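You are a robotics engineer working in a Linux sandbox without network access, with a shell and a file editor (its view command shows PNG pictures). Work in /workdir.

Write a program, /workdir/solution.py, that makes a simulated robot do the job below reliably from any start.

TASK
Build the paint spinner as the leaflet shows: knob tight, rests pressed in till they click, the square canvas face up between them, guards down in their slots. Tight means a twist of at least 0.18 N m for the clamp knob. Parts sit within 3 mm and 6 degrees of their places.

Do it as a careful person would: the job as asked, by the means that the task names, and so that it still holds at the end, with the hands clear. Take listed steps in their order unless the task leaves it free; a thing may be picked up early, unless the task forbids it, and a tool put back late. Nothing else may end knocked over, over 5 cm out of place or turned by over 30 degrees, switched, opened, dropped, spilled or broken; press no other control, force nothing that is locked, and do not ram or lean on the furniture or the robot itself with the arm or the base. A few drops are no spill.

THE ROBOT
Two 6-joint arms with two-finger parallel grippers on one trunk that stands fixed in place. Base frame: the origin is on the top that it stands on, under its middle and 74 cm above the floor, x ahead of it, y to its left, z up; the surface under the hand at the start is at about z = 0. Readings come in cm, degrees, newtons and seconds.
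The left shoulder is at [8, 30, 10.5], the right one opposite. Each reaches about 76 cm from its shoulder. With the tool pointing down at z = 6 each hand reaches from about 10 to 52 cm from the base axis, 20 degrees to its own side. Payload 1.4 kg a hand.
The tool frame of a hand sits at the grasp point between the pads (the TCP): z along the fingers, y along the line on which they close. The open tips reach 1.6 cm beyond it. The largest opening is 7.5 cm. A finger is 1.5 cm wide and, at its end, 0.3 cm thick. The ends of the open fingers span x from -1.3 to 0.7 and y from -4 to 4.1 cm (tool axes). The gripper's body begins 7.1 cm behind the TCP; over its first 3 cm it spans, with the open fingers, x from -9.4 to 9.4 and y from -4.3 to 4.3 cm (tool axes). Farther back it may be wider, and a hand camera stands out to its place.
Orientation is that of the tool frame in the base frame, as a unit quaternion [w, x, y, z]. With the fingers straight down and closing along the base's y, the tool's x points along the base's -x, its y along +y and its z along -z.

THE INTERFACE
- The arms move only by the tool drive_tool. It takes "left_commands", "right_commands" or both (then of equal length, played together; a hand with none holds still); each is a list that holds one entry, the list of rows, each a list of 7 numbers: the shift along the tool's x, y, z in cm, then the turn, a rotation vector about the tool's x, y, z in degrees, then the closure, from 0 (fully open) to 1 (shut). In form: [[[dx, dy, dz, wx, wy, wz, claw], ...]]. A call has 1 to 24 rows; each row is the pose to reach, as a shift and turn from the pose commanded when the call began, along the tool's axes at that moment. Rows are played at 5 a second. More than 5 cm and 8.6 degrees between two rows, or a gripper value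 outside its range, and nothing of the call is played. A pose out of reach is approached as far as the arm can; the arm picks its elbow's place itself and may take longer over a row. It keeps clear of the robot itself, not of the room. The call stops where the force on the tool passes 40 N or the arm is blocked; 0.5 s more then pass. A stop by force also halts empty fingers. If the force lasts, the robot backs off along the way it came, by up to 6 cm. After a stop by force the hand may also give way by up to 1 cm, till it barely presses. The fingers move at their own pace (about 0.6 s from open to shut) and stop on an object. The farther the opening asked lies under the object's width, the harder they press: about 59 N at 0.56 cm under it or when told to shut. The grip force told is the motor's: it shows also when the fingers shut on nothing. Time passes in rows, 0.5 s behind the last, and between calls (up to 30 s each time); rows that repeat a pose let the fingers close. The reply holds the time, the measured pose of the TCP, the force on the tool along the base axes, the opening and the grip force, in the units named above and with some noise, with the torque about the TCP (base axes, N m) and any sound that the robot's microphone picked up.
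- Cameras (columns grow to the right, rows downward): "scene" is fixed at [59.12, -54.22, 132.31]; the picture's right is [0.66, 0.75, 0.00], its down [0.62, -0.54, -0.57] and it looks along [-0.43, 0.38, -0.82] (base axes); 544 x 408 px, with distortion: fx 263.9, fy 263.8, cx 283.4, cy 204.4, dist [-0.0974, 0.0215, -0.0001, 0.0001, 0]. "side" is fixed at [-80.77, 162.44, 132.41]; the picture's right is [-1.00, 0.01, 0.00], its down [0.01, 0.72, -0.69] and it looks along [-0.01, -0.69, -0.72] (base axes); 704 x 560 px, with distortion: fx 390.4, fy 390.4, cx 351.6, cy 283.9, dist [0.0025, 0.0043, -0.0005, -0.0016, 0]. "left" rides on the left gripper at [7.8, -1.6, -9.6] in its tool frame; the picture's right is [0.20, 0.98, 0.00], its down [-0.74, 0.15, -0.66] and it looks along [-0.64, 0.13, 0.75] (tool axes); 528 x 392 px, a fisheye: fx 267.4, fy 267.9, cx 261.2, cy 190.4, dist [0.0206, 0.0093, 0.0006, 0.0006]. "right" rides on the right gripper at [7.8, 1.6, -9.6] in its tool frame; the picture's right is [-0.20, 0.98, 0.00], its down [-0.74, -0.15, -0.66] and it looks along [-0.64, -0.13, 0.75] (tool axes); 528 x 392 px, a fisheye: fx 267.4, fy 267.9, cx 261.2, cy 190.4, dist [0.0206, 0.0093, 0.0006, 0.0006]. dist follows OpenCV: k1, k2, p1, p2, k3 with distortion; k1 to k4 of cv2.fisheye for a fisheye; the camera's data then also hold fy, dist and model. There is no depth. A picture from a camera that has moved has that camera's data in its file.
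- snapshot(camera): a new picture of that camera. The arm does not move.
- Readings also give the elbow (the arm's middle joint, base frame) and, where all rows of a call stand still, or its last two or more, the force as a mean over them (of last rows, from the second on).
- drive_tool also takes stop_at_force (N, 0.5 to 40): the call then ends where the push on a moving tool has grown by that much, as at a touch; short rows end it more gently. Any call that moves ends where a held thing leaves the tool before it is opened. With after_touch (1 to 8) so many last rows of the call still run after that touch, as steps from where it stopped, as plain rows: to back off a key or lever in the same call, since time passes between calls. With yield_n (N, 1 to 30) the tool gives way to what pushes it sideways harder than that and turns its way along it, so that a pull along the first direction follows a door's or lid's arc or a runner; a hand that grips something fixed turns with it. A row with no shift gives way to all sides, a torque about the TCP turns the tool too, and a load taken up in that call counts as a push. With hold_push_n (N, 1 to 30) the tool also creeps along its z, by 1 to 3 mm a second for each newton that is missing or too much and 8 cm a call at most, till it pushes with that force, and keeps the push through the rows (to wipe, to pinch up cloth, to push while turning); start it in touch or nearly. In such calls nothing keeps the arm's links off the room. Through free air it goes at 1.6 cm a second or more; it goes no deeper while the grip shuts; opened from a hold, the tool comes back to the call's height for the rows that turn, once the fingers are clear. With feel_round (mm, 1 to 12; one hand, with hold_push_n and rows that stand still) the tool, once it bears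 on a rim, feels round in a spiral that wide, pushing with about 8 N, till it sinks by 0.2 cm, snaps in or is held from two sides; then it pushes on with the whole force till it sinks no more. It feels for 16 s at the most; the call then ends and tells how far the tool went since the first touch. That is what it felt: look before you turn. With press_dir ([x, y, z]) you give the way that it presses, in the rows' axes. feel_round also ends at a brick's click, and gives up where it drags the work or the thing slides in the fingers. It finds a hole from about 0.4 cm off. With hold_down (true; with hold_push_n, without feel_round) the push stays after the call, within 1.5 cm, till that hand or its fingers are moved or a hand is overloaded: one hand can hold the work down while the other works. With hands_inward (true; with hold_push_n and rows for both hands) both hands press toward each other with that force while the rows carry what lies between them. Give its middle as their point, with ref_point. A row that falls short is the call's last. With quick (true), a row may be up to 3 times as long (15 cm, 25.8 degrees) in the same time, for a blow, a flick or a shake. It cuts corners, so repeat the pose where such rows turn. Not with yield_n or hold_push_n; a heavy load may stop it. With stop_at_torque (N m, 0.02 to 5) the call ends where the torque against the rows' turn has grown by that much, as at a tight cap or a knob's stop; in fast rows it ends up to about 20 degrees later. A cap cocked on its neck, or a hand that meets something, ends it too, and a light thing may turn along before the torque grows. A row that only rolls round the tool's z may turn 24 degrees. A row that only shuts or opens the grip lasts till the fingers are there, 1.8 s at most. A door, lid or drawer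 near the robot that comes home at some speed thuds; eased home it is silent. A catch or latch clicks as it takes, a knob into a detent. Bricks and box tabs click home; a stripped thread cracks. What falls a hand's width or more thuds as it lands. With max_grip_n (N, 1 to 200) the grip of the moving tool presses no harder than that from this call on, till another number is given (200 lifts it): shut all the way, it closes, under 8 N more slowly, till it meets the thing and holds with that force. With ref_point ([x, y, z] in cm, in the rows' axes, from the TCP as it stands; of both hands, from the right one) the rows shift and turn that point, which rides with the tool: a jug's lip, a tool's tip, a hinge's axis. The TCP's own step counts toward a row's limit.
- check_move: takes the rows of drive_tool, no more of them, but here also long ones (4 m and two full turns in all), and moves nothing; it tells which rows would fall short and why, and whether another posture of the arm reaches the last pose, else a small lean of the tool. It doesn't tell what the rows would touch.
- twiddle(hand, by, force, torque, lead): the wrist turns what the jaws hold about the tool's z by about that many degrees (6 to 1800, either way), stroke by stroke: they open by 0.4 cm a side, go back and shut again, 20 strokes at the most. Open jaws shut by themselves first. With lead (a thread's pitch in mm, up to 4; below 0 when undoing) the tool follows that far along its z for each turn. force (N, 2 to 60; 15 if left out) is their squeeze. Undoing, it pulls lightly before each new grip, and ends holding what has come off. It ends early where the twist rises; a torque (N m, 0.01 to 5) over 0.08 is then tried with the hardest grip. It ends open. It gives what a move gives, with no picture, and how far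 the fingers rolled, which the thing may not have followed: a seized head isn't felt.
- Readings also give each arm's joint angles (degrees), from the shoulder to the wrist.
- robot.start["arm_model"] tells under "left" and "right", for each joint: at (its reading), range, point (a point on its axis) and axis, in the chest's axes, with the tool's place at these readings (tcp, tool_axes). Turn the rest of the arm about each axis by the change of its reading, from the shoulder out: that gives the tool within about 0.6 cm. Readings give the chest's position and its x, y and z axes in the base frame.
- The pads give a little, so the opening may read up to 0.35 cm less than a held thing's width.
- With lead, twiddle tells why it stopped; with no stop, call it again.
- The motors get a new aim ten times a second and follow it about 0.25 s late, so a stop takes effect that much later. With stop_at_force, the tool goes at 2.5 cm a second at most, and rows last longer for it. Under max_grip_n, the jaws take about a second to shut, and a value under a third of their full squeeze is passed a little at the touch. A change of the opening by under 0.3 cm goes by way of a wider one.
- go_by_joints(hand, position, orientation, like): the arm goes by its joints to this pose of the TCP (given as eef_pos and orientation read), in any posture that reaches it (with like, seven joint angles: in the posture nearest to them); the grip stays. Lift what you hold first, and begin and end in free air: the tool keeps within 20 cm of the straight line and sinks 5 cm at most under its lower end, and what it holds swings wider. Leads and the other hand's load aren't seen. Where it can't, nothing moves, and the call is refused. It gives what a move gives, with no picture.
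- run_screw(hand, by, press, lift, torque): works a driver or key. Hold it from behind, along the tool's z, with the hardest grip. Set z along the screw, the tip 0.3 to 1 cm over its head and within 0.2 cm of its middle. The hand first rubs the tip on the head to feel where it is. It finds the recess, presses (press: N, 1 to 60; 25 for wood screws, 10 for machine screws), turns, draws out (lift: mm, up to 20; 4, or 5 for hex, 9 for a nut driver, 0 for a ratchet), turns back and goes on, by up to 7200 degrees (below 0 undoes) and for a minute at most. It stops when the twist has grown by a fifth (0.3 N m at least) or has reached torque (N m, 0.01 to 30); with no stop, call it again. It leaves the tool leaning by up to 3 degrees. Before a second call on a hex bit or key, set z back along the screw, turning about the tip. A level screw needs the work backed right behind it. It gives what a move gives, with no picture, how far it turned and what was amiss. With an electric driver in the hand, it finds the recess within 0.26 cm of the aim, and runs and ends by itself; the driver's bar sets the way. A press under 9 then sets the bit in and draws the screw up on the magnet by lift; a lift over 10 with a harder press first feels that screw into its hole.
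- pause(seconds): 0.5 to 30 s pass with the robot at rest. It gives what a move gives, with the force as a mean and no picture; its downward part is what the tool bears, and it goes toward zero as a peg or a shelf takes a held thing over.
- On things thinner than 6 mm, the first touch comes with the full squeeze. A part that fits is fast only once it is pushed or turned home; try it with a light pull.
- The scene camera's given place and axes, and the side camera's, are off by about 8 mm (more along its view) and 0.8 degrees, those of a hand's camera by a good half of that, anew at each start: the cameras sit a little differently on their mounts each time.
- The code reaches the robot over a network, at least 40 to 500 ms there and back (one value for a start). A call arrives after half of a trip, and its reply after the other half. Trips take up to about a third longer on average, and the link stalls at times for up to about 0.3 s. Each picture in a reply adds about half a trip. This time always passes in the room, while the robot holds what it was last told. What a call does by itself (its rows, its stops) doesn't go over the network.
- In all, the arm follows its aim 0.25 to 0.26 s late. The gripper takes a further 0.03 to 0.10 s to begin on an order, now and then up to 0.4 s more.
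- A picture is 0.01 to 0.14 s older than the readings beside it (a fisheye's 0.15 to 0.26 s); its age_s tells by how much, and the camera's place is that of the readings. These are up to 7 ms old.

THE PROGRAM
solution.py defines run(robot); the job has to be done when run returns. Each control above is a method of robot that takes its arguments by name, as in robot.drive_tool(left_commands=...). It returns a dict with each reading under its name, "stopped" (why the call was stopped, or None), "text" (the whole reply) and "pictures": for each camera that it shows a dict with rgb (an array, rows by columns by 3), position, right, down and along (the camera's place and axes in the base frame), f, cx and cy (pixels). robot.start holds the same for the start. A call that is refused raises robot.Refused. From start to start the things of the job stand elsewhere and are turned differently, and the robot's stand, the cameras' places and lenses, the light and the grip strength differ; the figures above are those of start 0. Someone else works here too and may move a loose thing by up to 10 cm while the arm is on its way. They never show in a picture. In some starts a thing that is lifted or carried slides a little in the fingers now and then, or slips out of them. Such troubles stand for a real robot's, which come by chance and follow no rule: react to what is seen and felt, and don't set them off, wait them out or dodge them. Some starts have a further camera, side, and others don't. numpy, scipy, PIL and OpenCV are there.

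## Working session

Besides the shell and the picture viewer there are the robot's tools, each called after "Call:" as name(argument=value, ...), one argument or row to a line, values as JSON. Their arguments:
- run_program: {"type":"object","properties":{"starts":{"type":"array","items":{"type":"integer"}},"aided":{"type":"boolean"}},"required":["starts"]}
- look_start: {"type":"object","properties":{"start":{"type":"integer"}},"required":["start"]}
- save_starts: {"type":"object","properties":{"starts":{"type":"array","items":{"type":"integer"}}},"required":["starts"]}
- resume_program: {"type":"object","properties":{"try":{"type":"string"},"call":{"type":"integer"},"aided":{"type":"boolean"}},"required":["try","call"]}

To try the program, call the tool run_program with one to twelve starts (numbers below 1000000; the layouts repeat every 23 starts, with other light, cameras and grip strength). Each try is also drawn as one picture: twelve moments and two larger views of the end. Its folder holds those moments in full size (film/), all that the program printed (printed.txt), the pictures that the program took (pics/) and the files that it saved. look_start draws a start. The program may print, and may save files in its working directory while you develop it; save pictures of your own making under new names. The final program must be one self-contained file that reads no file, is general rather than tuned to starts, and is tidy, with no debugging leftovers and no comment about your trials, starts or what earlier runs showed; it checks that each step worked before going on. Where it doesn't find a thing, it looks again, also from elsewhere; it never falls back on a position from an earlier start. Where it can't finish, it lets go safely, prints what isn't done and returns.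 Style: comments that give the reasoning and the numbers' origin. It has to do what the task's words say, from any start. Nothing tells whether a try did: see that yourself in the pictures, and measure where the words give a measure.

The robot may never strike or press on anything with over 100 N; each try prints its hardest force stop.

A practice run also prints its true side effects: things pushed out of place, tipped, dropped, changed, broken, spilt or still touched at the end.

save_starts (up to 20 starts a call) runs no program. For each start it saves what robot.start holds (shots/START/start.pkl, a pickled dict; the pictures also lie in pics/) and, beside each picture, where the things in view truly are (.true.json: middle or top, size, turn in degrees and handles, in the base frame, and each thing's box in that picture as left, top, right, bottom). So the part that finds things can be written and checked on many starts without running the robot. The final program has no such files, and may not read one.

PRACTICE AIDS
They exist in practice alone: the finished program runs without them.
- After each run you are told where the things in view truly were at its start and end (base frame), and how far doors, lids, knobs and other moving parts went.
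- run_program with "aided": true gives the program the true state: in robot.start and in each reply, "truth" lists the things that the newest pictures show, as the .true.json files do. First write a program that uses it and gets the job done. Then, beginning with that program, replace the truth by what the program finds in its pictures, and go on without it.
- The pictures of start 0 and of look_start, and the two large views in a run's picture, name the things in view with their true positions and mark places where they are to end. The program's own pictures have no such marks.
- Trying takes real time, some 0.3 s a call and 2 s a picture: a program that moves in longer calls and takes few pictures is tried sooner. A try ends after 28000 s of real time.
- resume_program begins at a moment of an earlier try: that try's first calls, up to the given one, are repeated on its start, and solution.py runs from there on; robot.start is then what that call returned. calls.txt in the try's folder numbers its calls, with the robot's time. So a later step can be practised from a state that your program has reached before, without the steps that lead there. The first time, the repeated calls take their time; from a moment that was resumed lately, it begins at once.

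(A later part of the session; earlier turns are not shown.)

```bash
cd /workdir && cat dev/src/60_hands.py
```

```text
# ---------------------------------------------------------------- handling

# The last 2.8 cm of a finger's gripping face, as points (x, z) of the tool frame.
PAD = grid(np.arange(-3, 0.56, 0.05), np.arange(-1.2, 1.61, 0.05))
PAD = PAD[PAD[:, 0] > -0.72 - 0.89 * (1.4 - PAD[:, 1]).clip(0)]
# How far the fingers reach down a part's sides: to 1.5 mm and more above its underside.
BITE = {BEARING: 0.66, SPACER: 1.1, HUB: 1.9, BLACK_ARM: 0.95, ORANGE_ARM: 0.95, KNOB: 1.4, REST: 1.25, GUARD: 2.6}
# From how far the hand comes in, and goes out, along its fingers.
APPROACH = {CANVAS: 4.6, GUARD: 4.0}
# The height of the point that meets the pin or the hole first.
MOUTH = {ORANGE_ARM: 0.6, REST: -0.9}


def symmetries(kind):
    return turn(2, np.arange(0, 360, 15 if kind.is_round else 360 / kind.turns))


def close_up(kind):
    return {GUARD: GUARD_FACE, HUB: HUB_BODY}.get(kind, kind)


def grip_width(kind):
    return kind.size[2 if kind is CANVAS else 1]


def side_grasps(kind, cants=(0,)):
    """Tool poses that grip a part across its y axis, and what speaks against each. The tool may
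    lean about that axis, since the wrist's stop rules out an upright tool far from the shoulder.
    Beside something tall it may also be canted sideways; the part then tips as the fingers shut."""
    options = []
    # An arm is held beside its notch, where the other arm is to lie, best with the notch in view.
    places = {0: 0} if kind.is_round else {3: 0, 4.5: 0.4, 6.2: 1, 7.5: 2, -3.4: 1.5, -5.5: 2, -7.4: 3}
    if kind is GUARD:
        places = {x: (x / 7) ** 2 for x in np.arange(-9.6, 9.7, 1.6)}
    for lean in range(-84, 91, 6):
        tool = hand_down(0, lean)
        pad = PAD @ tool[:3, [0, 2]].T
        low = pad[:, 2].min()
        offset = [-pad[pad[:, 2] < low + BITE[kind], 0].mean(), 0, kind.size[2] - BITE[kind] - low]
        if kind.is_round and not -36 <= lean <= 48:
            offset = kind.middle - place(tool, [-0.15, 0, 1.1])
        options += [(shift([x, 0, 0]) @ shift(offset) @ tool, cost + ((lean - 6) / (45 if kind is GUARD else 22)) ** 2)
                    for x, cost in places.items()]
    tools, costs = map(np.array, zip(*options))
    raised = [shift(abs(cant) / 130 * kind.size[1] * UP) @ tools for cant in cants]
    canted = [shift(kind.middle) @ turn(0, cant) @ shift(-kind.middle) @ each for cant, each in zip(cants, raised)]
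    return np.vstack(canted), np.vstack(raised), np.vstack(raised), np.ravel([costs + abs(cant) / 4 for cant in cants])


def canvas_grasps():
    """The canvas is wider than the hand opens, so it is gripped by its thickness, beside the middle
    of an edge, where a rest will be. Near the bench the hand has to dip; the canvas then tips by as
    much when the fingers shut. Where it has to dip over the rests too, the far edge is set down first."""
    options = []
    for side, (along, slant), roll, dip, last_dip in itertools.product(
            (-1, 1), [(4, -15), (4, 0), (4.2, 15), (4.6, 30), (5.1, 45)], (-90, 90), range(4, 25, 4), (0, 2.5, 5, 8)):
        at = upright([-5.1, side * along, 0.9], -side * slant)
        taking, holding, leaving = (at @ hand_down(0, 90 - d) @ turn(2, roll) @ shift([0.6, 0, -0.3]) for d in (dip, 0, last_dip))
        rests = place(leaving @ inverse(holding) @ symmetries(CANVAS), [6.35, 0, 0])
        options.append((taking, holding, shift(-rests[:, 2].min() * UP) @ leaving, (dip / 12) ** 2 + (last_dip / 4) ** 2))
    return map(np.array, zip(*options))


class Seat:
    """Where a part may end: `places` in the frame of the bench under its `carrier` (a built-in thing, or else
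    the base), what speaks against each, and the `depth` that it slides down from where it first meets it."""

    def __init__(self, bench, carrier, places, depth, costs=0.0, is_final=True):
        self.bench, self.carrier, self.places, self.depth = bench, carrier, places.reshape(-1, 4, 4), depth
        self.costs, self.is_final = np.zeros(len(self.places)) + costs, is_final

    @property
    def frame(self):
        return flattened(self.carrier.pose) if self.carrier else self.bench.base


class Hold:
    """How a part is to be taken and where to, and then how it sits in the hand. `taking`, `holding` and
    `leaving` are the tool's poses relative to the part before the grip, in it and after it."""

    def __init__(self, arm, thing, source, grasp, opening, way_out, seat, spot, cost):
        self.arm, self.thing, self.kind, self.source = arm, thing, thing.kind, source
        self.taking, self.holding, self.leaving = grasp
        self.opening, self.way_out, self.seat, self.spot, self.cost = opening, way_out, seat, spot, cost
        self.in_tool = inverse(self.holding)
        self.in_camera = inverse(arm.mount()) @ self.in_tool
        self.mouth = MOUTH.get(self.kind, 0) * UP

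    @property
    def pose(self):
        return self.arm.tool() @ self.in_tool

    @property
    def solid(self):
        return Solid(self.pose @ shift(self.kind.middle), self.kind.size / 2 + 0.1)

    @property
    def goal(self):
        """The part's pose when the fingers are to open."""
        return self.seat.frame @ self.spot @ self.leaving @ inverse(self.holding)

    @property
    def height(self):
        return place(self.pose, self.mouth)[2] - place(self.goal, self.mouth)[2]

    def tool_at(self, height):
        return shift(height * UP) @ self.goal @ inverse(self.in_tool)


class Hands(Bench):
    """Takes parts up, carries them and brings them over their places."""

    def strain(self, arm, tools, opening, ignore=()):
        """What speaks against each series of tool poses: joints near their stops, things near the
        hand. At a series' first pose the fingertips may all but touch the ground."""
        q = arm.joints_for(tools)
        # A straight arm has no reach to spare for corrections, so the elbow's stop is taken to be at 25 degrees.
        room = np.minimum(room_in_joints(q), np.nan_to_num(q[..., 2] - 25)).min(-1)
        costs, good = np.full(room.shape, np.inf), np.flatnonzero(room > 2)
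        for first in range(0, len(good), 200):
            some = good[first:first + 200]
            gaps = arm.clearance(q.reshape(room.size, -1, 6)[some], opening, NO_LOAD, ["clutter", *ignore],
                                 None if arm.other.is_busy else arm.other.parked)
            costs.flat[some] = np.where(gaps.min(1) > 0.05, 3 * ramp(gaps[:, 1:].min(1), 0.7, 0) ** 2, np.inf)
        return costs + 2 * ramp(room, 9, 2) ** 2 + (np.nan_to_num(q[..., 0, 4:] / [80, 200]) ** 2).sum(-1)

    def way_out(self, thing):
        """The shift that frees a part: straight up, or aslant from under an overhang."""
        if thing.kind is GUARD:
            return (POST_TOP if thing.is_built_in else 5) * UP
        balls, lift = thing.kind.balls(), 3.0
        ways = np.array([UP] + [hand_down(0, 180 - slant, yaw)[:3, 2] for slant, yaw in grid([30, 55], range(0, 360, 30))])
        points = place(thing.pose, balls[:, :3]) + ways[:, None, None] * lift * np.array([0.55, 0.8, 1])[:, None, None]
        gaps = np.min([solid.distance(points) - balls[:, 3] for name, solid in self.solids.items()
                       if not name.startswith((thing.name, "clutter", "stand"))], 0).min((1, 2))
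        return lift * ways[0 if gaps[0] > 0.35 else gaps.argmax()]

    def plan_hold(self, thing, seat, arms=None, cants=(0,)):
        """The best way to take a thing so that the same hand can lower it into its seat, or None."""
        kind, best, back = thing.kind, None, shift(-APPROACH.get(thing.kind, 3.0) / 2 * UP)
        taking, holding, leaving, costs = canvas_grasps() if kind is CANVAS else side_grasps(kind, cants)
        sources = thing.pose @ symmetries(kind)
        if kind.reversible and tilt(thing.pose) > 60:
            sources = np.vstack([sources, kind.turned_over(sources)])
        width, way_out = grip_width(kind), self.way_out(thing)
        for arm in arms or (self.right, self.left):
            at = seat.frame @ seat.places[:, None] @ leaving
            series = [at, shift(0.6 * UP) @ at, at @ back @ back, shift((seat.depth + 2.5) * UP) @ at]
            placing = self.strain(arm, np.stack(series, 2), width + 1, [thing.name]) + seat.costs[:, None]
            # The right hand does the work where it can, so that the left one is free to watch.
            later = placing.min(0) + costs + (arm is self.left and kind is not GUARD)
            usable = np.flatnonzero(later < min(later.min() + 9, best.cost if best else np.inf))
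            for spare, cost in ((2.2, 0), (1.1, 0.6), (0.6, 2)) if len(usable) else ():
                if best and best.cost < later.min() + cost:
                    break
                at = sources[:, None] @ taking[usable]
                series = [at, shift(0.6 * UP * (kind is not CANVAS)) @ at, at @ back, at @ back @ back]
                total = self.strain(arm, np.stack(series, 2), width + spare) + later[usable] + cost
                for tool in thing.bad_grasps:
                    total += 5 * ramp(norm((at - tool)[..., :3, :3]).max(-1), 0.7, 0.2)
                top, eyes = place(thing.pose, 2 * kind.middle), (at @ arm.mount())[..., :3, 3]
                total += 2 * np.any([solid.hides(top, eyes) for solid in self.screens(thing.name)], 0)
                good = np.isfinite(total)
                lifted = shift(np.outer([0, 0.2, 0.6, 1], way_out)) @ at[good][:, None]
                total[good] += 0.5 * self.strain(arm, lifted, width - 0.3, [thing.name])
                i, j = np.unravel_index(total.argmin(), total.shape)
                if total[i, j] < (best.cost if best else np.inf):
                    k = usable[j]
                    best = Hold(arm, thing, sources[i], (taking[k], holding[k], leaving[k]), width + spare, way_out,
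                                seat, seat.places[placing[:, k].argmin()], total[i, j])
        return best

    def sight_loose(self, hold, reach):
        """Where the part lies as this hand's camera sees it, which cancels the errors of the hand's pose.
        One that something hides is taken to lie where it was last seen."""
        kind, view, screens = close_up(hold.kind), hold.arm.look(), self.screens(hold.thing.name)
        traced = trace(kind, hold.source, view, 1, screens)
        if traced is None or traced[-1] < 0.25 * kind.is_round:
            return
        slant = 0.02 if tilt(hold.source) < 5 else 2
        spread = [0.5, 0.5, 0.15 if slant < 1 else 0.5, slant + (kind is GUARD_FACE), slant, 0.01 if kind.is_round else 3]
        starts = np.vstack([around(hold.source, reach)] + [along(hold.source, 0.6)] * (kind is GUARD_FACE))
        pose, score = best_of(kind, starts, [view], spread, screens, 0.62 if kind is GUARD_FACE else 0.8)
        # One picture tells little of the distance, so the part is slid along the line of sight to its known height.
        sight = place(pose, kind.middle) - view.eye
        if slant > 1:
            pose = shift(sight * (place(hold.source, kind.middle) - view.eye - sight)[2] / sight[2]) @ pose
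        note('sight', kind.name, score, pose[:3, 3] - hold.source[:3, 3])
        if score < (0.36 if kind is HUB_BODY else 0.28):
            raise Lost(f"the {kind.name} is no longer where it was")
        hold.source = pose

    def take(self, hold):
        arm, kind, width = hold.arm, hold.kind, grip_width(hold.kind)
        tool = hold.source @ hold.taking
        arm.travel(arm.joints_for(tool @ shift(-APPROACH.get(kind, 3.0) * UP)), hold.opening, 3, [arm.joints_for(tool)])
        arm.accept_position()
        self.sight_loose(hold, 0.5)
        for _ in range(3):
            tool = hold.source @ hold.taking
            arm.straight(tool, 0.7, 3)
            arm.settle(tool, UP, 0.1, 2)
            self.sight_loose(hold, 0.25)
            miss = place(inverse(hold.source) @ arm.tool(), UP) - place(hold.taking, UP)
            if norm(miss * [0.4 if kind is GUARD else 1, 1, 1]) < 0.25:
                break
        found = inverse(hold.source) @ arm.tool()
        if kind is CANVAS:
            arm.straight(shift(-8 * tool[2, 2] * UP) @ arm.tool(arm.aim), 0.4, 2, 0, max_grip_n=10)
        if abs(arm.grip(0, 50) - width + 0.1) > 0.4:
            raise Lost(f"the fingers shut to {arm.width} cm on the {kind.name}")
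        # The pads centre the part and square it between them; along them it stays as it was found.
        off = untwist(inverse(hold.taking) @ found) * [1, 0, 1, 0, 1, 0]
        hold.in_tool = inverse(hold.holding @ twist(off))
        hold.in_camera = inverse(arm.mount()) @ hold.in_tool
        note('gripped', arm.width, off)
        self.put(hold.thing, None)
        balls = kind.balls()
        arm.load = np.c_[place(hold.in_tool, balls[:, :3]), balls[:, 3]]
        arm.straight(shift(hold.way_out) @ arm.tool(arm.aim), 0.8, 1)
        self.check_grip(hold)

    @staticmethod
    def check_grip(hold):
        if abs(hold.arm.width - grip_width(hold.kind) + 0.1) > min(0.4, grip_width(hold.kind) / 2):
            raise Lost(f"the {hold.kind.name} has slipped from the fingers")

    def look_at_base(self, arm, screens=()):
        """A picture from this hand and one from the other."""
        return [self.anchored(each.look(), screens) for each in (arm, arm.other)]

    def anchored(self, view, screens=()):
        """Sets a picture's camera pose right by the marks on the tray or, where they are hidden, by the posts."""
        sighting = sight_base(view, self.base)
        if not sighting:
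            guess = guess_base(view)
            sighting = guess is not None and sight_base(view, flattened(guess), (1, 0.5), 7)
        if sighting:
            seen, doubt, is_firm = view.pose @ sighting.seen, 0.04, sighting.marks >= 7
        else:
            screens = [*screens, *self.screens(("post", "rim")), view.arm.other]
            shown = (trace(POSTS, self.base, view, 1, screens) or [0])[-1]
            seen, score = best_of(POSTS, around(self.base, 0.8), [view], [0.25, 0.25, 0.15, 0.2, 0.2, 0.4], screens,
                                  0.55 if shown > 0.3 else -1)
            doubt, is_firm = 0.08, shown > 0.4 and score > 0.6
            note('anchor posts', view.arm.hand, shown, score)
            if shown < 0.08 or score < 0.5:
                view.doubt = 0.22
                return view
        off = place(seen, MARK_POINTS) - place(self.base, MARK_POINTS)
        note('anchor', view.arm.hand, sighting.marks if sighting else 0, off.mean(0))
        if norm(off[:, :2]).max() > 0.9 and is_firm:
            self.move_base(seen)
        view.pose, view.doubt = self.base @ inverse(seen) @ view.pose, doubt
        return view

    def post_watcher(self, hold, anew=False):
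        """Puts the free hand where its camera sees the held part past the other hand, and from another side
        than that does or, `anew`, than it did itself. It should see the tray's marks or the posts as well."""
        arm, is_guard = hold.arm.other, hold.kind is GUARD
        points = place(shift(-UP) @ hold.pose, grid([-10.8, 10.8], [0], [-1, 1, 4, 8, 12]) if is_guard
                       else self.rng.permutation(hold.kind.balls())[:16, :3])
        middle, screens = points.mean(0), self.screens() + [hold.arm]
        q, cameras = self.camera_postures(arm, middle, 24, 50, width=1.1 if is_guard else 0.45)
        q, cameras = np.vstack([arm.q, q]), np.vstack([[arm.tool() @ arm.mount()], cameras])
        sights = cameras[:, :3, 3] - middle
        merit = (2 * self.would_show(arm, cameras, points, screens).mean(1) - norm(sights) / 40
                 - np.abs(q - arm.q).max(1) / 600 - 2 * ramp(hold.arm.gap_to(*arm.balls(q)), 8, 3))
        sights = unit(sights)
        if is_guard:
            posts = place(hold.goal, grid([-13, -9.9, 9.9, 13], [-1.8, 1.8], [3, 6.4]))
            merit += (1.5 * ramp(np.abs(sights @ hold.goal[:3, 1]), 0.1, 0.45)
                      + 2 * self.would_show(arm, cameras, posts, screens).mean(1))
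        else:
            marks = place(self.base, MARK_POINTS)
            sharp = ramp(self.sharpness(self.narrow_view[arm], cameras, marks), 2.5, 5)
            merit += (norm(np.cross(sights, unit((hold.arm.tool() @ hold.arm.mount())[:3, 3] - middle))) - 0.7 * sights[:, 2] ** 2
                      + 1.2 * (sharp * self.would_show(arm, cameras, marks, screens)).mean(1))
        merit[0] += 0.35
        merit -= anew * ramp(sights @ sights[0], 0.8, 1)
        if merit.argmax():
            arm.travel(q[merit.argmax()], 0.5, 3)

    def fit_built(self, thing, pose, views, screens, reach=0.45):
        """Fits a built-in part that may have shifted or turned a little from `pose`."""
        kind = close_up(thing.kind)
        screens = [*screens, *self.screens(kind.name), *(self.solids[other.name] for other in self.built(KNOB, REST)
                                                         if other is not thing)]
        spread = [0.25, 0.25, *([0.04, 0.3, 0.3] if " arm" in kind.name else [0.2, 1, 1]), 0.01 if kind.is_round else 5]
        return best_of(kind, around(pose, reach), views, spread, screens, 0.55 if reach else -1)

    def sight_held(self, hold, views):
        """Measures how the part sits in the hand; views[0] is that hand's own."""
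        kind, start = close_up(hold.kind), views[0].pose @ hold.in_camera
        screens = self.screens() + [hold.arm]
        if kind is GUARD_FACE:
            # A guard may have slid, or swung about the pads.
            pads = shift(place(inverse(hold.in_tool), 0 * UP))
            starts = along(start, 1.2)[:, None] @ pads @ turn(1, [0, -7, 7]) @ inverse(pads)
            pose, score = best_of(kind, starts.reshape(-1, 4, 4), views, [0.7, 0.25, 0.4, 0.7, 4, 0.7], screens, 0.62)
        else:
            across = np.abs(hold.in_tool[1, :3])
            spread = np.r_[0.25 - 0.12 * across, 1 + 3 * across] * [1, 1, 1, 1, 1, 0.01 if kind.is_round else 1]
            pose, score = fit_part(kind, start, views, spread, (8, 5, 3, 2, 1.5), screens)
        note('held', kind.name, score, untwist(inverse(start) @ pose), rel(self, pose), tell(hold.kind))
        hold.in_camera, hold.in_tool = inverse(views[0].pose) @ pose, inverse(hold.arm.tool()) @ pose
        return score

    def bring(self, hold, height):
        """Moves the held part through free air till its mouth is exactly over its place."""
        hold.arm.straight(hold.tool_at(height), 0.7, 3)
        hold.arm.settle(hold.tool_at(height), place(hold.in_tool, hold.mouth), 0.05)

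    def slide(self, hold, height, step=0.4, **options):
        """Takes the held part straight down or up."""
        arm = hold.arm
        tool = arm.tool(arm.aim)
        way = place(hold.goal, hold.mouth) + height * UP - place(tool @ hold.in_tool, hold.mouth)
        stopped = arm.straight(shift(way) @ tool, step, 2, **options)
        note('slide', height, rel(self, hold.pose), sense(arm), tell(hold.kind))
        return stopped

    def move_cross(self, move):
        """Notes that the cross has moved, with all that is on it."""
        for thing in self.built(BLACK_ARM, ORANGE_ARM, KNOB, REST, CANVAS):
            self.put(thing, move @ thing.pose)

    def spin(self, angle):
        axis = shift(self.built(ORANGE_ARM)[0].pose[:3, 3])
        self.move_cross(axis @ turn(2, angle) @ inverse(axis))

    def sight_cross(self, views, screens=()):
        """Follows the cross, which spins at a touch. The arm laid last shows best. The one under it
        lies square to it but for 2 degrees of play."""
        arms = self.built(ORANGE_ARM, BLACK_ARM) * (not self.built(CANVAS))
        for upper in arms[:1]:
            best, best_score = upper.pose, 0.3
            for angle in sorted(range(-88, 89, 8), key=abs):
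                pose, score = self.fit_built(upper, upper.pose @ turn(2, angle), views, screens, 0 if angle else 0.45)
                if score - abs(angle) / 600 > best_score and norm((pose - self.base)[:2, 3]) < 0.9:
                    best, best_score = pose, score
                if best_score > 0.7 or self.left.is_busy or self.right.is_busy:
                    break
            note('cross', best_score, rel(self, best), tell(upper.kind))
            self.move_cross(flattened(best) @ inverse(flattened(upper.pose)))
        for lower in arms[1:]:
            square = min(arms[0].pose @ turn(2, [90, 270]), key=lambda pose: np.abs(pose - lower.pose).sum())
            pose, score = self.fit_built(lower, square, views, screens, 0)
            off = untwist(inverse(square) @ pose)
            note('lower', score, rel(self, pose), tell(lower.kind))
            is_likely = score > 0.3 and norm(off[:2]) < 0.4 and abs(off[5]) < 3.5
            self.put(lower, shift(ARM_Z * UP) @ flattened(pose if is_likely else square))
        for rest in self.built(REST):
            self.put(rest, min(self.holes(), key=lambda hole: norm(hole[2][:3, 3] - rest.middle))[2])

    def holes(self):
        """The four places for rests: the arm, the turn to its end, and the pose there with x pointing outward."""
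        return [(thing, end, flattened(thing.pose) @ turn(2, end) @ shift([HOLE_AT, 0, KNOB_Z]))
                for thing in self.built(ORANGE_ARM, BLACK_ARM) for end in (0, 180)]

    def carry(self, hold):
        """Carries the part over its place and posts the other hand to watch."""
        arm = hold.arm
        arm.travel(arm.joints_for(hold.tool_at(hold.seat.depth + 2.5)), None, 2, [arm.joints_for(hold.tool_at(0))])
        self.check_grip(hold)
        arm.accept_position()
        if not arm.other.is_busy:
            self.post_watcher(hold)

    def aim(self, hold):
        """Measures where the held part is, and the cross if it goes there. A hand that holds the cross
        sees little, so the other then goes by its own picture alone, which shows both."""
        is_alone = hold.arm.other.is_busy
        views = [hold.arm.look()] if is_alone else self.look_at_base(hold.arm, [hold.solid])
        self.sight_held(hold, views)
        if hold.seat.carrier and (is_alone or hold.height > hold.seat.depth + 1.3):
            self.sight_cross(views, [hold.arm, hold.solid])

    def hover(self, hold, gap=0.3):
        """Brings the part to `gap` over where it first meets its seat, measuring twice on the way."""
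        for height in (1.8 * gap, gap):
            self.aim(hold)
            self.bring(hold, hold.seat.depth + height)

    @staticmethod
    def feel(hold):
        """Has a part that bears on a rim feel round for its way in. Returns whether it sank."""
        arm, before = hold.arm, hold.height
        down = -chain(arm.hand, arm.command)[-1][2, :3]
        arm.send(np.array([arm.command] * 2), hold_push_n=7, feel_round=4, press_dir=down.tolist())
        arm.forget_command()
        note('felt', hold.height - before, sense(arm), tell(hold.kind))
        return hold.height < before - 0.3

    def insert(self, hold):
        """Lowers the part into its seat. It first goes 5.5 mm in, which makes about 8 N if it bears on the rim
        instead. Arm and fingers give by more than their readings tell, so cameras and force judge which it is."""
        depth = hold.seat.depth
        for _ in range(4):
            self.hover(hold)
            self.slide(hold, depth - 0.55)
            self.aim(hold)
            is_free = hold.height < depth - 0.3 and hold.arm.force[2] < 4.5
            for _ in range(3):
                if not (is_free or self.feel(hold) or hold.height < 0.25):
                    break
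                self.slide(hold, -0.35, stop_at_force=12)
                if hold.height < 0.25:
                    return hold.arm.ease()
                is_free = False
            self.slide(hold, depth + 2, 0.7)
            hold.arm.accept_position()
        raise Trouble(f"the {hold.kind.name} does not go into its place")

    def set_down(self, hold):
        self.slide(hold, -0.25, 0.6, stop_at_force=10)
        hold.arm.ease()

    def let_go(self, hold):
        arm, kind = hold.arm, hold.kind
        arm.grip(grip_width(kind) + 1.2)
        arm.load = NO_LOAD
        self.put(hold.thing, hold.seat.frame @ hold.spot)
        arm.retreat(APPROACH.get(kind, 3.0))

    def put_back(self, hold):
        """Returns a part that is in the hand to where it was taken from."""
        hold.seat = Seat(self, None, inverse(self.base) @ hold.source, hold.way_out[2] - 2.5, is_final=False)
        hold.spot, hold.leaving = hold.seat.places[0], hold.taking
        hold.arm.travel(hold.arm.joints_for(hold.tool_at(hold.way_out[2])), None, 2)
        self.bring(hold, hold.way_out[2] - 1)
        self.set_down(hold)
        self.let_go(hold)
```

```bash
cd /workdir && cat dev/src/20_arm.py; cat dev/x/mix.py dev/x/full.py
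```

```text
# ------------------------------------------------------------------ an arm

# What is wrong with an arm's readings, as one vector: six joint offsets, a shift of each
# link (the first moves the whole arm) and the shift and turn of the camera on its mount.
# The spreads follow the task's figures: 2 to 6 degrees at the hand, 4 mm at the camera.
OFFSETS, LINK_ERRORS, MOUNT_ERROR = slice(0, 6), slice(6, 24), slice(24, 30)
ERROR_SPREAD = np.r_[0.4, 0.4, 0.6, 3, 2.5, 3, 0.9, 0.9, 0.25, [0.12] * 15, 0.45, 0.3, 0.45, [0.3] * 3]
# How far each joint trails its command by friction, in the direction that it last went.
FRICTION = np.array([0.1, 0.18, 0.15, 0.42, 0.45, 0.45])
# How far each joint gives way, in degrees to the N m, from its readings while the hand pushes.
GIVE = np.array([0.25, 0.26, 0.25, 2.1, 2.1, 2.1])
FULL_OPEN = 7.5
NO_LOAD = np.zeros((0, 4))
# The scene camera's mast stands on a round foot between the shoulders and leans back.
MAST = [Solid(shift(5 * UP), [5.5, 5.5, 5], True),
        Solid.spanning([-3.5, -3.5, 0], [3.5, 3.5, 90], shift(5 * UP) @ turn(1, -18))]


def camera_mount(hand):
    """The hand camera in the tool frame, as the task gives it (right, down, along)."""
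    s = SIDE[hand]
    pose = shift([7.82, -1.62 * s, -9.6])
    axes = [[0.2029 * s, -0.7388, -0.6427], [0.9792, 0.153 * s, 0.1332 * s], [0, -0.6564, 0.7544]]
    pose[:3, :3] = Rotation.from_matrix(axes).as_matrix()
    return pose


class Arm:
    """Moves one arm by true poses: its readings are corrected by `errors`."""

    def __init__(self, robot, hand, solids):
        self.robot, self.hand, self.solids = robot, hand, solids
        self.other, self.parked, self.coarse, self.caution = None, None, [None], 0.0
        self.errors = np.zeros(len(ERROR_SPREAD))
        self.colour_cast = np.zeros(2)
        self.foot = LINKS[0] * [1, 0, 0] + [0, SHOULDER_Y * SIDE[hand], 0]
        self.load = NO_LOAD
        self.is_busy = self.is_adrift = self.heard_click = False
        self.opening = FULL_OPEN
        self.take_readings(robot.start)
        self.read_mount = inverse(chain(hand, self.q)[-1]) @ pose_of_picture(robot.start["pictures"][hand])
        self.command = self.aim = self.q
        self.last_way = np.zeros(6)
        self.droop = np.zeros(6)

    # Readings and model

    def take_readings(self, reply):
        self.reply = reply
        a, s = reply[self.hand + "_joint angles"], -SIDE[self.hand]
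        rough = np.array([s * a[0], a[1], a[3], a[4], s * (a[5] - 90), s * a[6]])
        # The angles come rounded to 0.1 degree; the finer position makes up for that.
        tip = np.array(reply[self.hand + "_eef_pos"])
        self.q = solve(lambda q: np.r_[(q - rough) / 0.03, (chain(self.hand, q)[-1][:3, 3] - tip) / 0.01],
                       rough, 1)[0]
        self.width = reply[self.hand + "_grip_width"]
        self.force = np.array(reply.get(self.hand + "_mean force", reply[self.hand + "_wrist_force"]))
        self.torque = np.array(reply[self.hand + "_wrist_torque"])
        self.heard_click |= "snap" in reply["text"] or "click" in reply["text"]

    def frames(self, q, errors=None):
        e = self.errors if errors is None else errors
        return chain(self.hand, q + e[OFFSETS] + sag(q), e[LINK_ERRORS].reshape(6, 3))

    def tool(self, q=None):
        return self.frames(self.q if q is None else q)[-1]

    def mount(self, errors=None):
        return camera_mount(self.hand) @ twist((self.errors if errors is None else errors)[MOUNT_ERROR])

    def joints_for(self, pose):
        """The readings at which the tool truly has this pose."""
        back = shift(-self.errors[LINK_ERRORS][:3])
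        wanted = joints_of(self.hand, back @ pose)
        q = wanted - self.errors[OFFSETS] - sag(wanted)
        return q + wanted - joints_of(self.hand, back @ self.tool(q))

    def jacobian(self, q, point=(0, 0, 0)):
        """How a point of the tool moves, in cm for a degree of each joint."""
        here = place(self.tool(q), np.array(point))
        return (place(self.tool(q + 0.01 * np.eye(6)), np.array(point)) - here).T / 0.01

    # Keeping clear

    def balls(self, q, opening=None, load=None, as_read=False):
        """Centres and radii of balls that cover upper arm and forearm (12), the fifth joint's motor,
        which stands out 10 cm in front of the wrist (2), then hand and load."""
        f = chain(self.hand, q) if as_read else self.frames(q)
        held = np.vstack([hand_balls(self.hand, max(self.width, self.opening) if opening is None else opening),
                          self.load if load is None else load])
        upper = np.outer(np.linspace(0.2, 1, 5), LINKS[2])
        fore = np.c_[np.linspace(0, 24.5, 7), np.zeros(7), np.full(7, 6.0)]
        motor = np.array([[4, 0, -3.5], [7.3, 0, -7.4]])
        centres = np.concatenate([place(f[1], upper), place(f[2], fore), place(f[3], motor), place(f[6], held[:, :3])], -2)
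        return centres, np.r_[4, 3.6, 3.6, 4.2, 5.5, 5.2, 4.6, 3.6, 3.4, 3.4, 3.8, 4.6, 4, 4.4, held[:, 3]]

    def trunk(self, q):
        """Foot, shoulder and upper arm as boxes, fitted to the answers of check_move."""
        f = chain(self.hand, q)
        return [Solid(shift(self.foot), [1.65, 9.1, 4.3]), Solid(f[0] @ shift([-1.5, 0, -2.5]), [3.9, 2.2, 6.5]),
                Solid(f[1] @ shift(13 * UP), [2.4, 1.5, 15])]

    def leeway(self, q, opening, other_q):
        """How far the hand is from where the robot, going by its readings, refuses to come nearer to
        itself. Against the robot's own shapes the large balls are 1 cm too large."""
        centres, radii = self.balls(q, opening, NO_LOAD, as_read=True)
        centres, radii = centres[..., 11:, :], (radii - (radii > 1.4))[11:]
        middle = centres.reshape(-1, 3).mean(0)
        extent = norm(centres - middle).max() + 10
        kept_off = [(solid, margin) for solids, margin in ((self.other.trunk(other_q), 2.7), (MAST, 1.8))
                    for solid in solids if solid.distance(middle) < extent] + [(solid, 2.2) for solid in self.trunk(q)]
        return np.min([(solid.distance(centres) - radii).min(-1) - margin for solid, margin in kept_off], 0) - self.caution

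    def clearance(self, q, opening=None, load=None, ignore=(), other_q=None):
        """The least distance to the room, the parts and the robot, with the other arm at `other_q` or where it is."""
        is_in_reach, q = room_in_joints(q) > 0.7, np.nan_to_num(q)
        other_q = self.other.q if other_q is None else other_q
        centres, radii = self.balls(q, opening, load)
        gaps = self.leeway(q, opening, other_q)
        middle = centres[..., 12:, :].reshape(-1, 3).mean(0)
        extent = (norm(centres - middle) + radii)[centres[..., 2] - radii < 20].max(initial=0)
        for name, solid in self.solids.items():
            is_near = solid.half.max() > 15 or solid.distance(middle) < extent + 5
            if is_near and not name.startswith(tuple(ignore)):
                gaps = np.minimum(gaps, (solid.distance(centres) - radii).min(-1))
        if "other arm" not in ignore:
            gaps = np.minimum(gaps, self.other.gap_to(centres, radii, other_q))
        # With the wrist over the shoulder's axis, the robot may swing the whole arm round.
        wrist = place(turn(2, -q[..., 0]), chain(self.hand, q)[5][..., None, :3, 3] - self.foot)
        return np.where(is_in_reach & (wrist[..., 0, 0] > 10), gaps, -99)

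    def gap_to(self, centres, radii, q=None):
        """The distance from this arm, taken as fewer and larger balls, to the other arm's balls."""
        q = self.q if q is None else q
        if self.coarse[0] is not q:
            own, sizes = self.balls(q)
            kept = []
            for i in np.argsort(-sizes):
                if np.all(norm(own[i] - own[kept]) + sizes[i] > np.maximum(sizes[kept], 1.0) + 0.5):
                    kept.append(i)
            self.coarse = q, own[kept], np.maximum(sizes[kept], 1.0) + 0.5
        _, own, sizes = self.coarse
        gaps = cdist(centres.reshape(-1, 3), own) - sizes
        return (gaps.min(1).reshape(centres.shape[:-1]) - radii).min(-1)

    def hides(self, eye, points):
        """Whether this arm is in the way between the other hand's camera and each point."""
        centres, radii = self.balls(self.q, self.width, NO_LOAD)
        offsets = centres - eye
        ahead, away = unit(points - eye) @ np.swapaxes(offsets, -1, -2), norm(offsets)[..., None, :]
        along = np.clip(ahead, 0, norm(points - eye)[..., None] - 0.3)
        return (away ** 2 - 2 * along * ahead + along ** 2 < (radii + 0.3) ** 2).any(-1) & (away.min(-1) > 3)

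    def find_way(self, goal, opening, margin, attempts=70):
        """Corners of a free way in joint space, from two trees grown toward each other, or None.
        Close to either end the way may be as near to things as that end is."""
        ends = np.array([self.aim, goal])
        end_tips = self.tool(ends)[:, :3, 3]
        end_gaps = np.array([self.clearance(np.clip(self.aim, Q_MIN + 1, Q_MAX - 1)) - 0.4,
                             self.clearance(goal, opening) - 0.15])

        def free(a, b):
            q = np.clip(np.linspace(a, b, int(np.abs(b - a).max() / 2.5) + 3), Q_MIN + 1, Q_MAX - 1)
            away = norm(self.tool(q)[:, None, :3, 3] - end_tips)
            gaps = self.clearance(q)
            if opening is not None:
                gaps = np.where(away[:, 0] < away[:, 1], gaps, self.clearance(q, opening))
            return np.all(gaps >= np.minimum(margin, (end_gaps + 0.2 * away).min(1)))

        rng = np.random.default_rng(attempts)
        trees = [[[ends[0]]], [[ends[1]]]]
        if free(*ends):
            return list(ends)
        for attempt in range(attempts):
            via = ends[0] + rng.uniform(-0.1, 1.1) * (ends[1] - ends[0])
            via += rng.normal([0, -8, -4, -10, 0, 0], np.array([5, 8, 8, 12, 10, 15]) * (1 + attempt % 100 / 20))
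            if attempt % 4 == 3:
                via = ends[attempt // 4 % 2] + rng.normal([0, -2, -3, -2, 0, 0], 4)
            via = np.clip(via, Q_MIN + 2, Q_MAX - 2)
            found = []
            for tree in trees:
                nearest = min(tree, key=lambda branch: norm(branch[-1] - via))
                for branch in [tree[0]] + [nearest] * (nearest is not tree[0]):
                    if free(branch[-1], via):
                        tree.append(branch + [via])
                        found.append(branch)
                        break
            if len(found) == 2:
                return found[0] + [via] + found[1][::-1]
        return None

    # Moving

    def send(self, commands, openings=None, **options):
        """Plays joint commands as rows. Returns whether a stop that `options` ask for ended them."""
        openings = np.broadcast_to(self.opening if openings is None else openings, len(commands))
        path = np.vstack([self.command, np.clip(commands, Q_MIN + 0.1, Q_MAX - 0.1)])
        counts = np.ceil(self.rows_needed(path, 4.7, 8.2) / (3 if "quick" in options else 1) + 1e-9).astype(int)
        commands = np.vstack([np.linspace(a, b, count + 1)[1:] for a, b, count in zip(path, path[1:], counts)])
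        openings = np.repeat(openings, counts)
        # Twenty rows of 8 degrees stay under the half turn that a rotation vector can hold.
        for first in range(0, len(commands), 20):
            part = commands[first:first + 20]
            self.take_readings(self.robot.drive_tool(**self.rows(part, openings[first:first + 20]), **options))
            stopped = self.reply["stopped"]
            if stopped:
                self.forget_command()
                if "left the tool" in stopped:
                    raise Lost(stopped)
                if not options.keys() & {"stop_at_force", "stop_at_torque", "feel_round"}:
                    raise Trouble(stopped)
                return True
            if "out of reach" in self.reply["text"]:
                self.forget_command()
                # A command that only lies a little beyond a joint's stop does no harm.
                if "would meet" in self.reply["text"] or np.abs(commands[-1] - self.q).max() > 6:
                    raise OutOfReach(f"the {self.hand} arm falls short of a pose")
        return False

    def rows(self, commands, openings):
        """Joint commands as an argument for drive_tool. The last one becomes the present command."""
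        poses = inverse(chain(self.hand, self.command)[-1]) @ chain(self.hand, commands)[-1]
        claws = np.clip(1 - np.array(openings) / FULL_OPEN, 0, 1)
        self.command, self.opening = commands[-1], float(openings[-1])
        return {self.hand + "_commands": [[[*untwist(pose).tolist(), float(claw)] for pose, claw in zip(poses, claws)]]}

    def rows_needed(self, path, step, angle):
        """For each leg of a path, how many rows of `step` cm and `angle` degrees it is long."""
        poses = chain(self.hand, path)[-1]
        moves = inverse(poses[:-1]) @ poses[1:]
        angles = np.degrees(Rotation.from_matrix(moves[:, :3, :3]).magnitude())
        return np.maximum(norm(moves[:, :3, 3]) / step, angles / angle)

    def forget_command(self):
        """After a stop the robot's command is known only roughly: from the readings and what the hand bears."""
        self.aim, self.last_way, self.droop, self.is_adrift = self.q, np.zeros(6), np.zeros(6), True
        self.command = self.q + self.pushing(-self.force)

    def pushing(self, force):
        """What to add to the joints' commands for the fingertips to push with this force."""
        return GIVE * np.degrees(force @ self.jacobian(self.aim, UP)) / 100

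    def follow(self, path, rest=0, openings=None, **options):
        """Goes through joint angles, leading each joint by its friction so that it keeps up."""
        commands = []
        for q in path:
            self.last_way = np.clip(self.last_way + (q - self.aim) / 0.08, -1, 1)
            self.aim = q
            commands.append(q + self.droop + FRICTION * self.last_way)
        return self.send(np.array(commands + commands[-1:] * rest), openings, **options)

    def paced(self, path, step):
        """Rows along a finely sampled path, at most `step` cm or 7 degrees each, eased at both ends."""
        rows = np.maximum(self.rows_needed(path, step, min(6.8, 4 * step)), np.abs(np.diff(path, axis=0)).max(1) / 10)
        done = np.r_[0, np.cumsum(rows + 1e-9)]
        pace = np.r_[0.35, 0.7, np.ones(max(0, int(np.ceil(done[-1] - 2)))), 0.65, 0.3]
        at = np.cumsum(pace) / pace.sum() * done[-1]
        return np.stack([np.interp(at, done, joint) for joint in path.T], -1)

    def travel(self, goal, opening=None, rest=0, then=(), requests=2):
        """Goes to joint angles by a free way. The other arm is asked to fold up if it is near
        them or near the postures to follow, or if no roomy way works at once."""
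        if self.is_adrift:
            self.accept_position()
        if self.other.gap_to(*self.balls(np.array([goal, *then]))).min() < 3:
            self.other.park(requests - 1)
        for margin, attempts in ((2.5, 60), (2.5, 70), (1.2, 150), (0.4, 400)):
            way = self.find_way(goal, opening, margin, attempts)
            try:
                if way:
                    return self.pass_along(way, opening, rest)
            except OutOfReach:
                self.accept_position()
                self.caution += 0.4
            self.other.park(requests - 1)
        raise OutOfReach(f"there is no free way for the {self.hand} arm")

    def pass_along(self, way, opening, rest):
        """Slower with a load, so that it keeps its seat. The fingers go to their new opening where they have most room."""
        rows = self.paced(np.vstack([np.linspace(a, b, 30) for a, b in zip(way, way[1:])]), 2.8 if len(self.load) else 4.0)
        if opening is not None:
            room = self.clearance(rows, tuple(np.linspace(self.width, opening, 5).round(1))).clip(max=2)
            room = ndimage.minimum_filter1d(room, 4, origin=-2)
            opening = np.where(np.arange(len(rows) + rest) < room.argmax(), self.opening, opening)
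        self.follow(rows, rest, opening)

    def park(self, requests=1):
        """Folds the arm up, unless it holds something."""
        if requests >= 0 and not self.is_busy and not len(self.load) and np.abs(self.aim - self.parked).max() > 3:
            self.travel(self.parked, requests=requests)

    def straight(self, pose, step=1.0, rest=0, opening=None, **options):
        """Takes the tool to a pose along a line."""
        start = self.tool(self.aim)
        path = self.joints_for(np.array([between(start, pose, s) for s in np.linspace(0, 1, 13)]))
        if room_in_joints(path).min() < -3:
            raise Trouble(f"a straight move leaves the {self.hand} arm's reach")
        return self.follow(self.paced(path, step), rest, opening, **options)

    def settle(self, pose, point=(0, 0, 0), within=0.06, rounds=4):
        """Brings a point of the tool over where it would be at `pose`, going by the readings.
        The three big joints stick and jump on small steps, so the wrist does the last 4 mm."""
        point = np.array(point, float)
        for _ in range(rounds):
            miss = place(pose, point) - place(self.tool(), point)
            if norm(miss[:2]) < within and abs(miss[2]) < 0.3:
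                break
            jac, step = self.jacobian(self.q, point), np.zeros(6)
            if norm(miss[:2]) > 0.4 or abs(miss[2]) > 0.3:
                step[:3] = np.linalg.solve(jac[:, :3], miss)
            else:
                use = jac[:2, 3:5]
                step[3:5] = np.linalg.solve(use.T @ use + 0.004 * np.eye(2), use.T @ miss[:2])
                step[np.abs(step) * norm(jac[:2].T) < 0.03] = 0
            self.accept_position()
            self.follow(np.linspace(self.q, self.q + step, 4)[1:], 2)
        self.accept_position()

    def accept_position(self):
        """In free air, puts what the arm is off its aim down to droop, which later moves make up for.
        After a stop it is put down to the command instead, since only friction parts that from the readings."""
        if self.is_adrift:
            self.command, self.droop, self.is_adrift = self.q + FRICTION * self.last_way, np.zeros(6), False
        else:
            self.droop = np.clip(self.droop + self.aim - self.q, -4, 4)
        self.aim = self.q

    def ease(self):
        """Takes the push off the hand, so that it does not jump when the fingers open."""
        self.aim, self.last_way = self.q, np.zeros(6)
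        self.follow([self.q], 1)

    def retreat(self, distance, rise=0.0):
        """Draws the hand back along its fingers, and upward, as far as reach and room allow."""
        shares = np.linspace(0, 1, 9)[:, None] * UP
        tools = shift(rise * shares) @ self.tool(self.aim) @ shift(-distance * shares)
        gaps = self.clearance(self.joints_for(tools), self.opening)
        gaps -= min(gaps[0], 0.3)
        last = np.flatnonzero((gaps >= 0) & (np.minimum.accumulate(gaps) > -0.6))[-1]
        if last:
            self.straight(tools[last], 0.8, 2)
        self.accept_position()

    def grip(self, opening, force=200):
        self.send(np.array([self.command] * 2), opening, max_grip_n=force)
        return self.width

    def look(self):
        """A picture from this hand. It is 0.2 s old, about the age of the last readings, so its
        joint angles are taken as the mean of those and the ones that come with it."""
        picture = self.robot.snapshot(camera=self.hand)["pictures"][self.hand]
        q = joints_of(self.hand, pose_of_picture(picture) @ inverse(self.read_mount))
        return self.view_of(picture, (q + self.q) / 2 if np.abs(q - self.q).max() < 0.5 else q)

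    def view_of(self, picture, q):
        return View(picture, self, q)


def run(robot):
    b = Builder(robot); b.survey(); checkpoint('survey', b)
    L = layout(); steps = b.steps(); note('layout', L)
    steps = {0: steps[:3], 1: steps[:2], 13: steps[:3], 4: steps[:5], 5: steps[:5], 19: steps[:4]}.get(L, steps[12:])
    REC.limit = 720
    for name, plan, fin in steps:
        b.install(plan, fin); checkpoint('done ' + name, b)
    for arm in sorted(b.arms, key=lambda arm: -arm.tool()[2, 3]): arm.park()
def run(robot):
    b = Builder(robot); b.survey(); checkpoint('survey', b)
    for name, plan, fin in b.steps():
        REC.limit = min(REC.time + (420 if name == 'knob' else 260), 1900)
        b.install(plan, fin); checkpoint('done ' + name, b)
    for arm in sorted(b.arms, key=lambda arm: -arm.tool()[2, 3]): arm.park()
```

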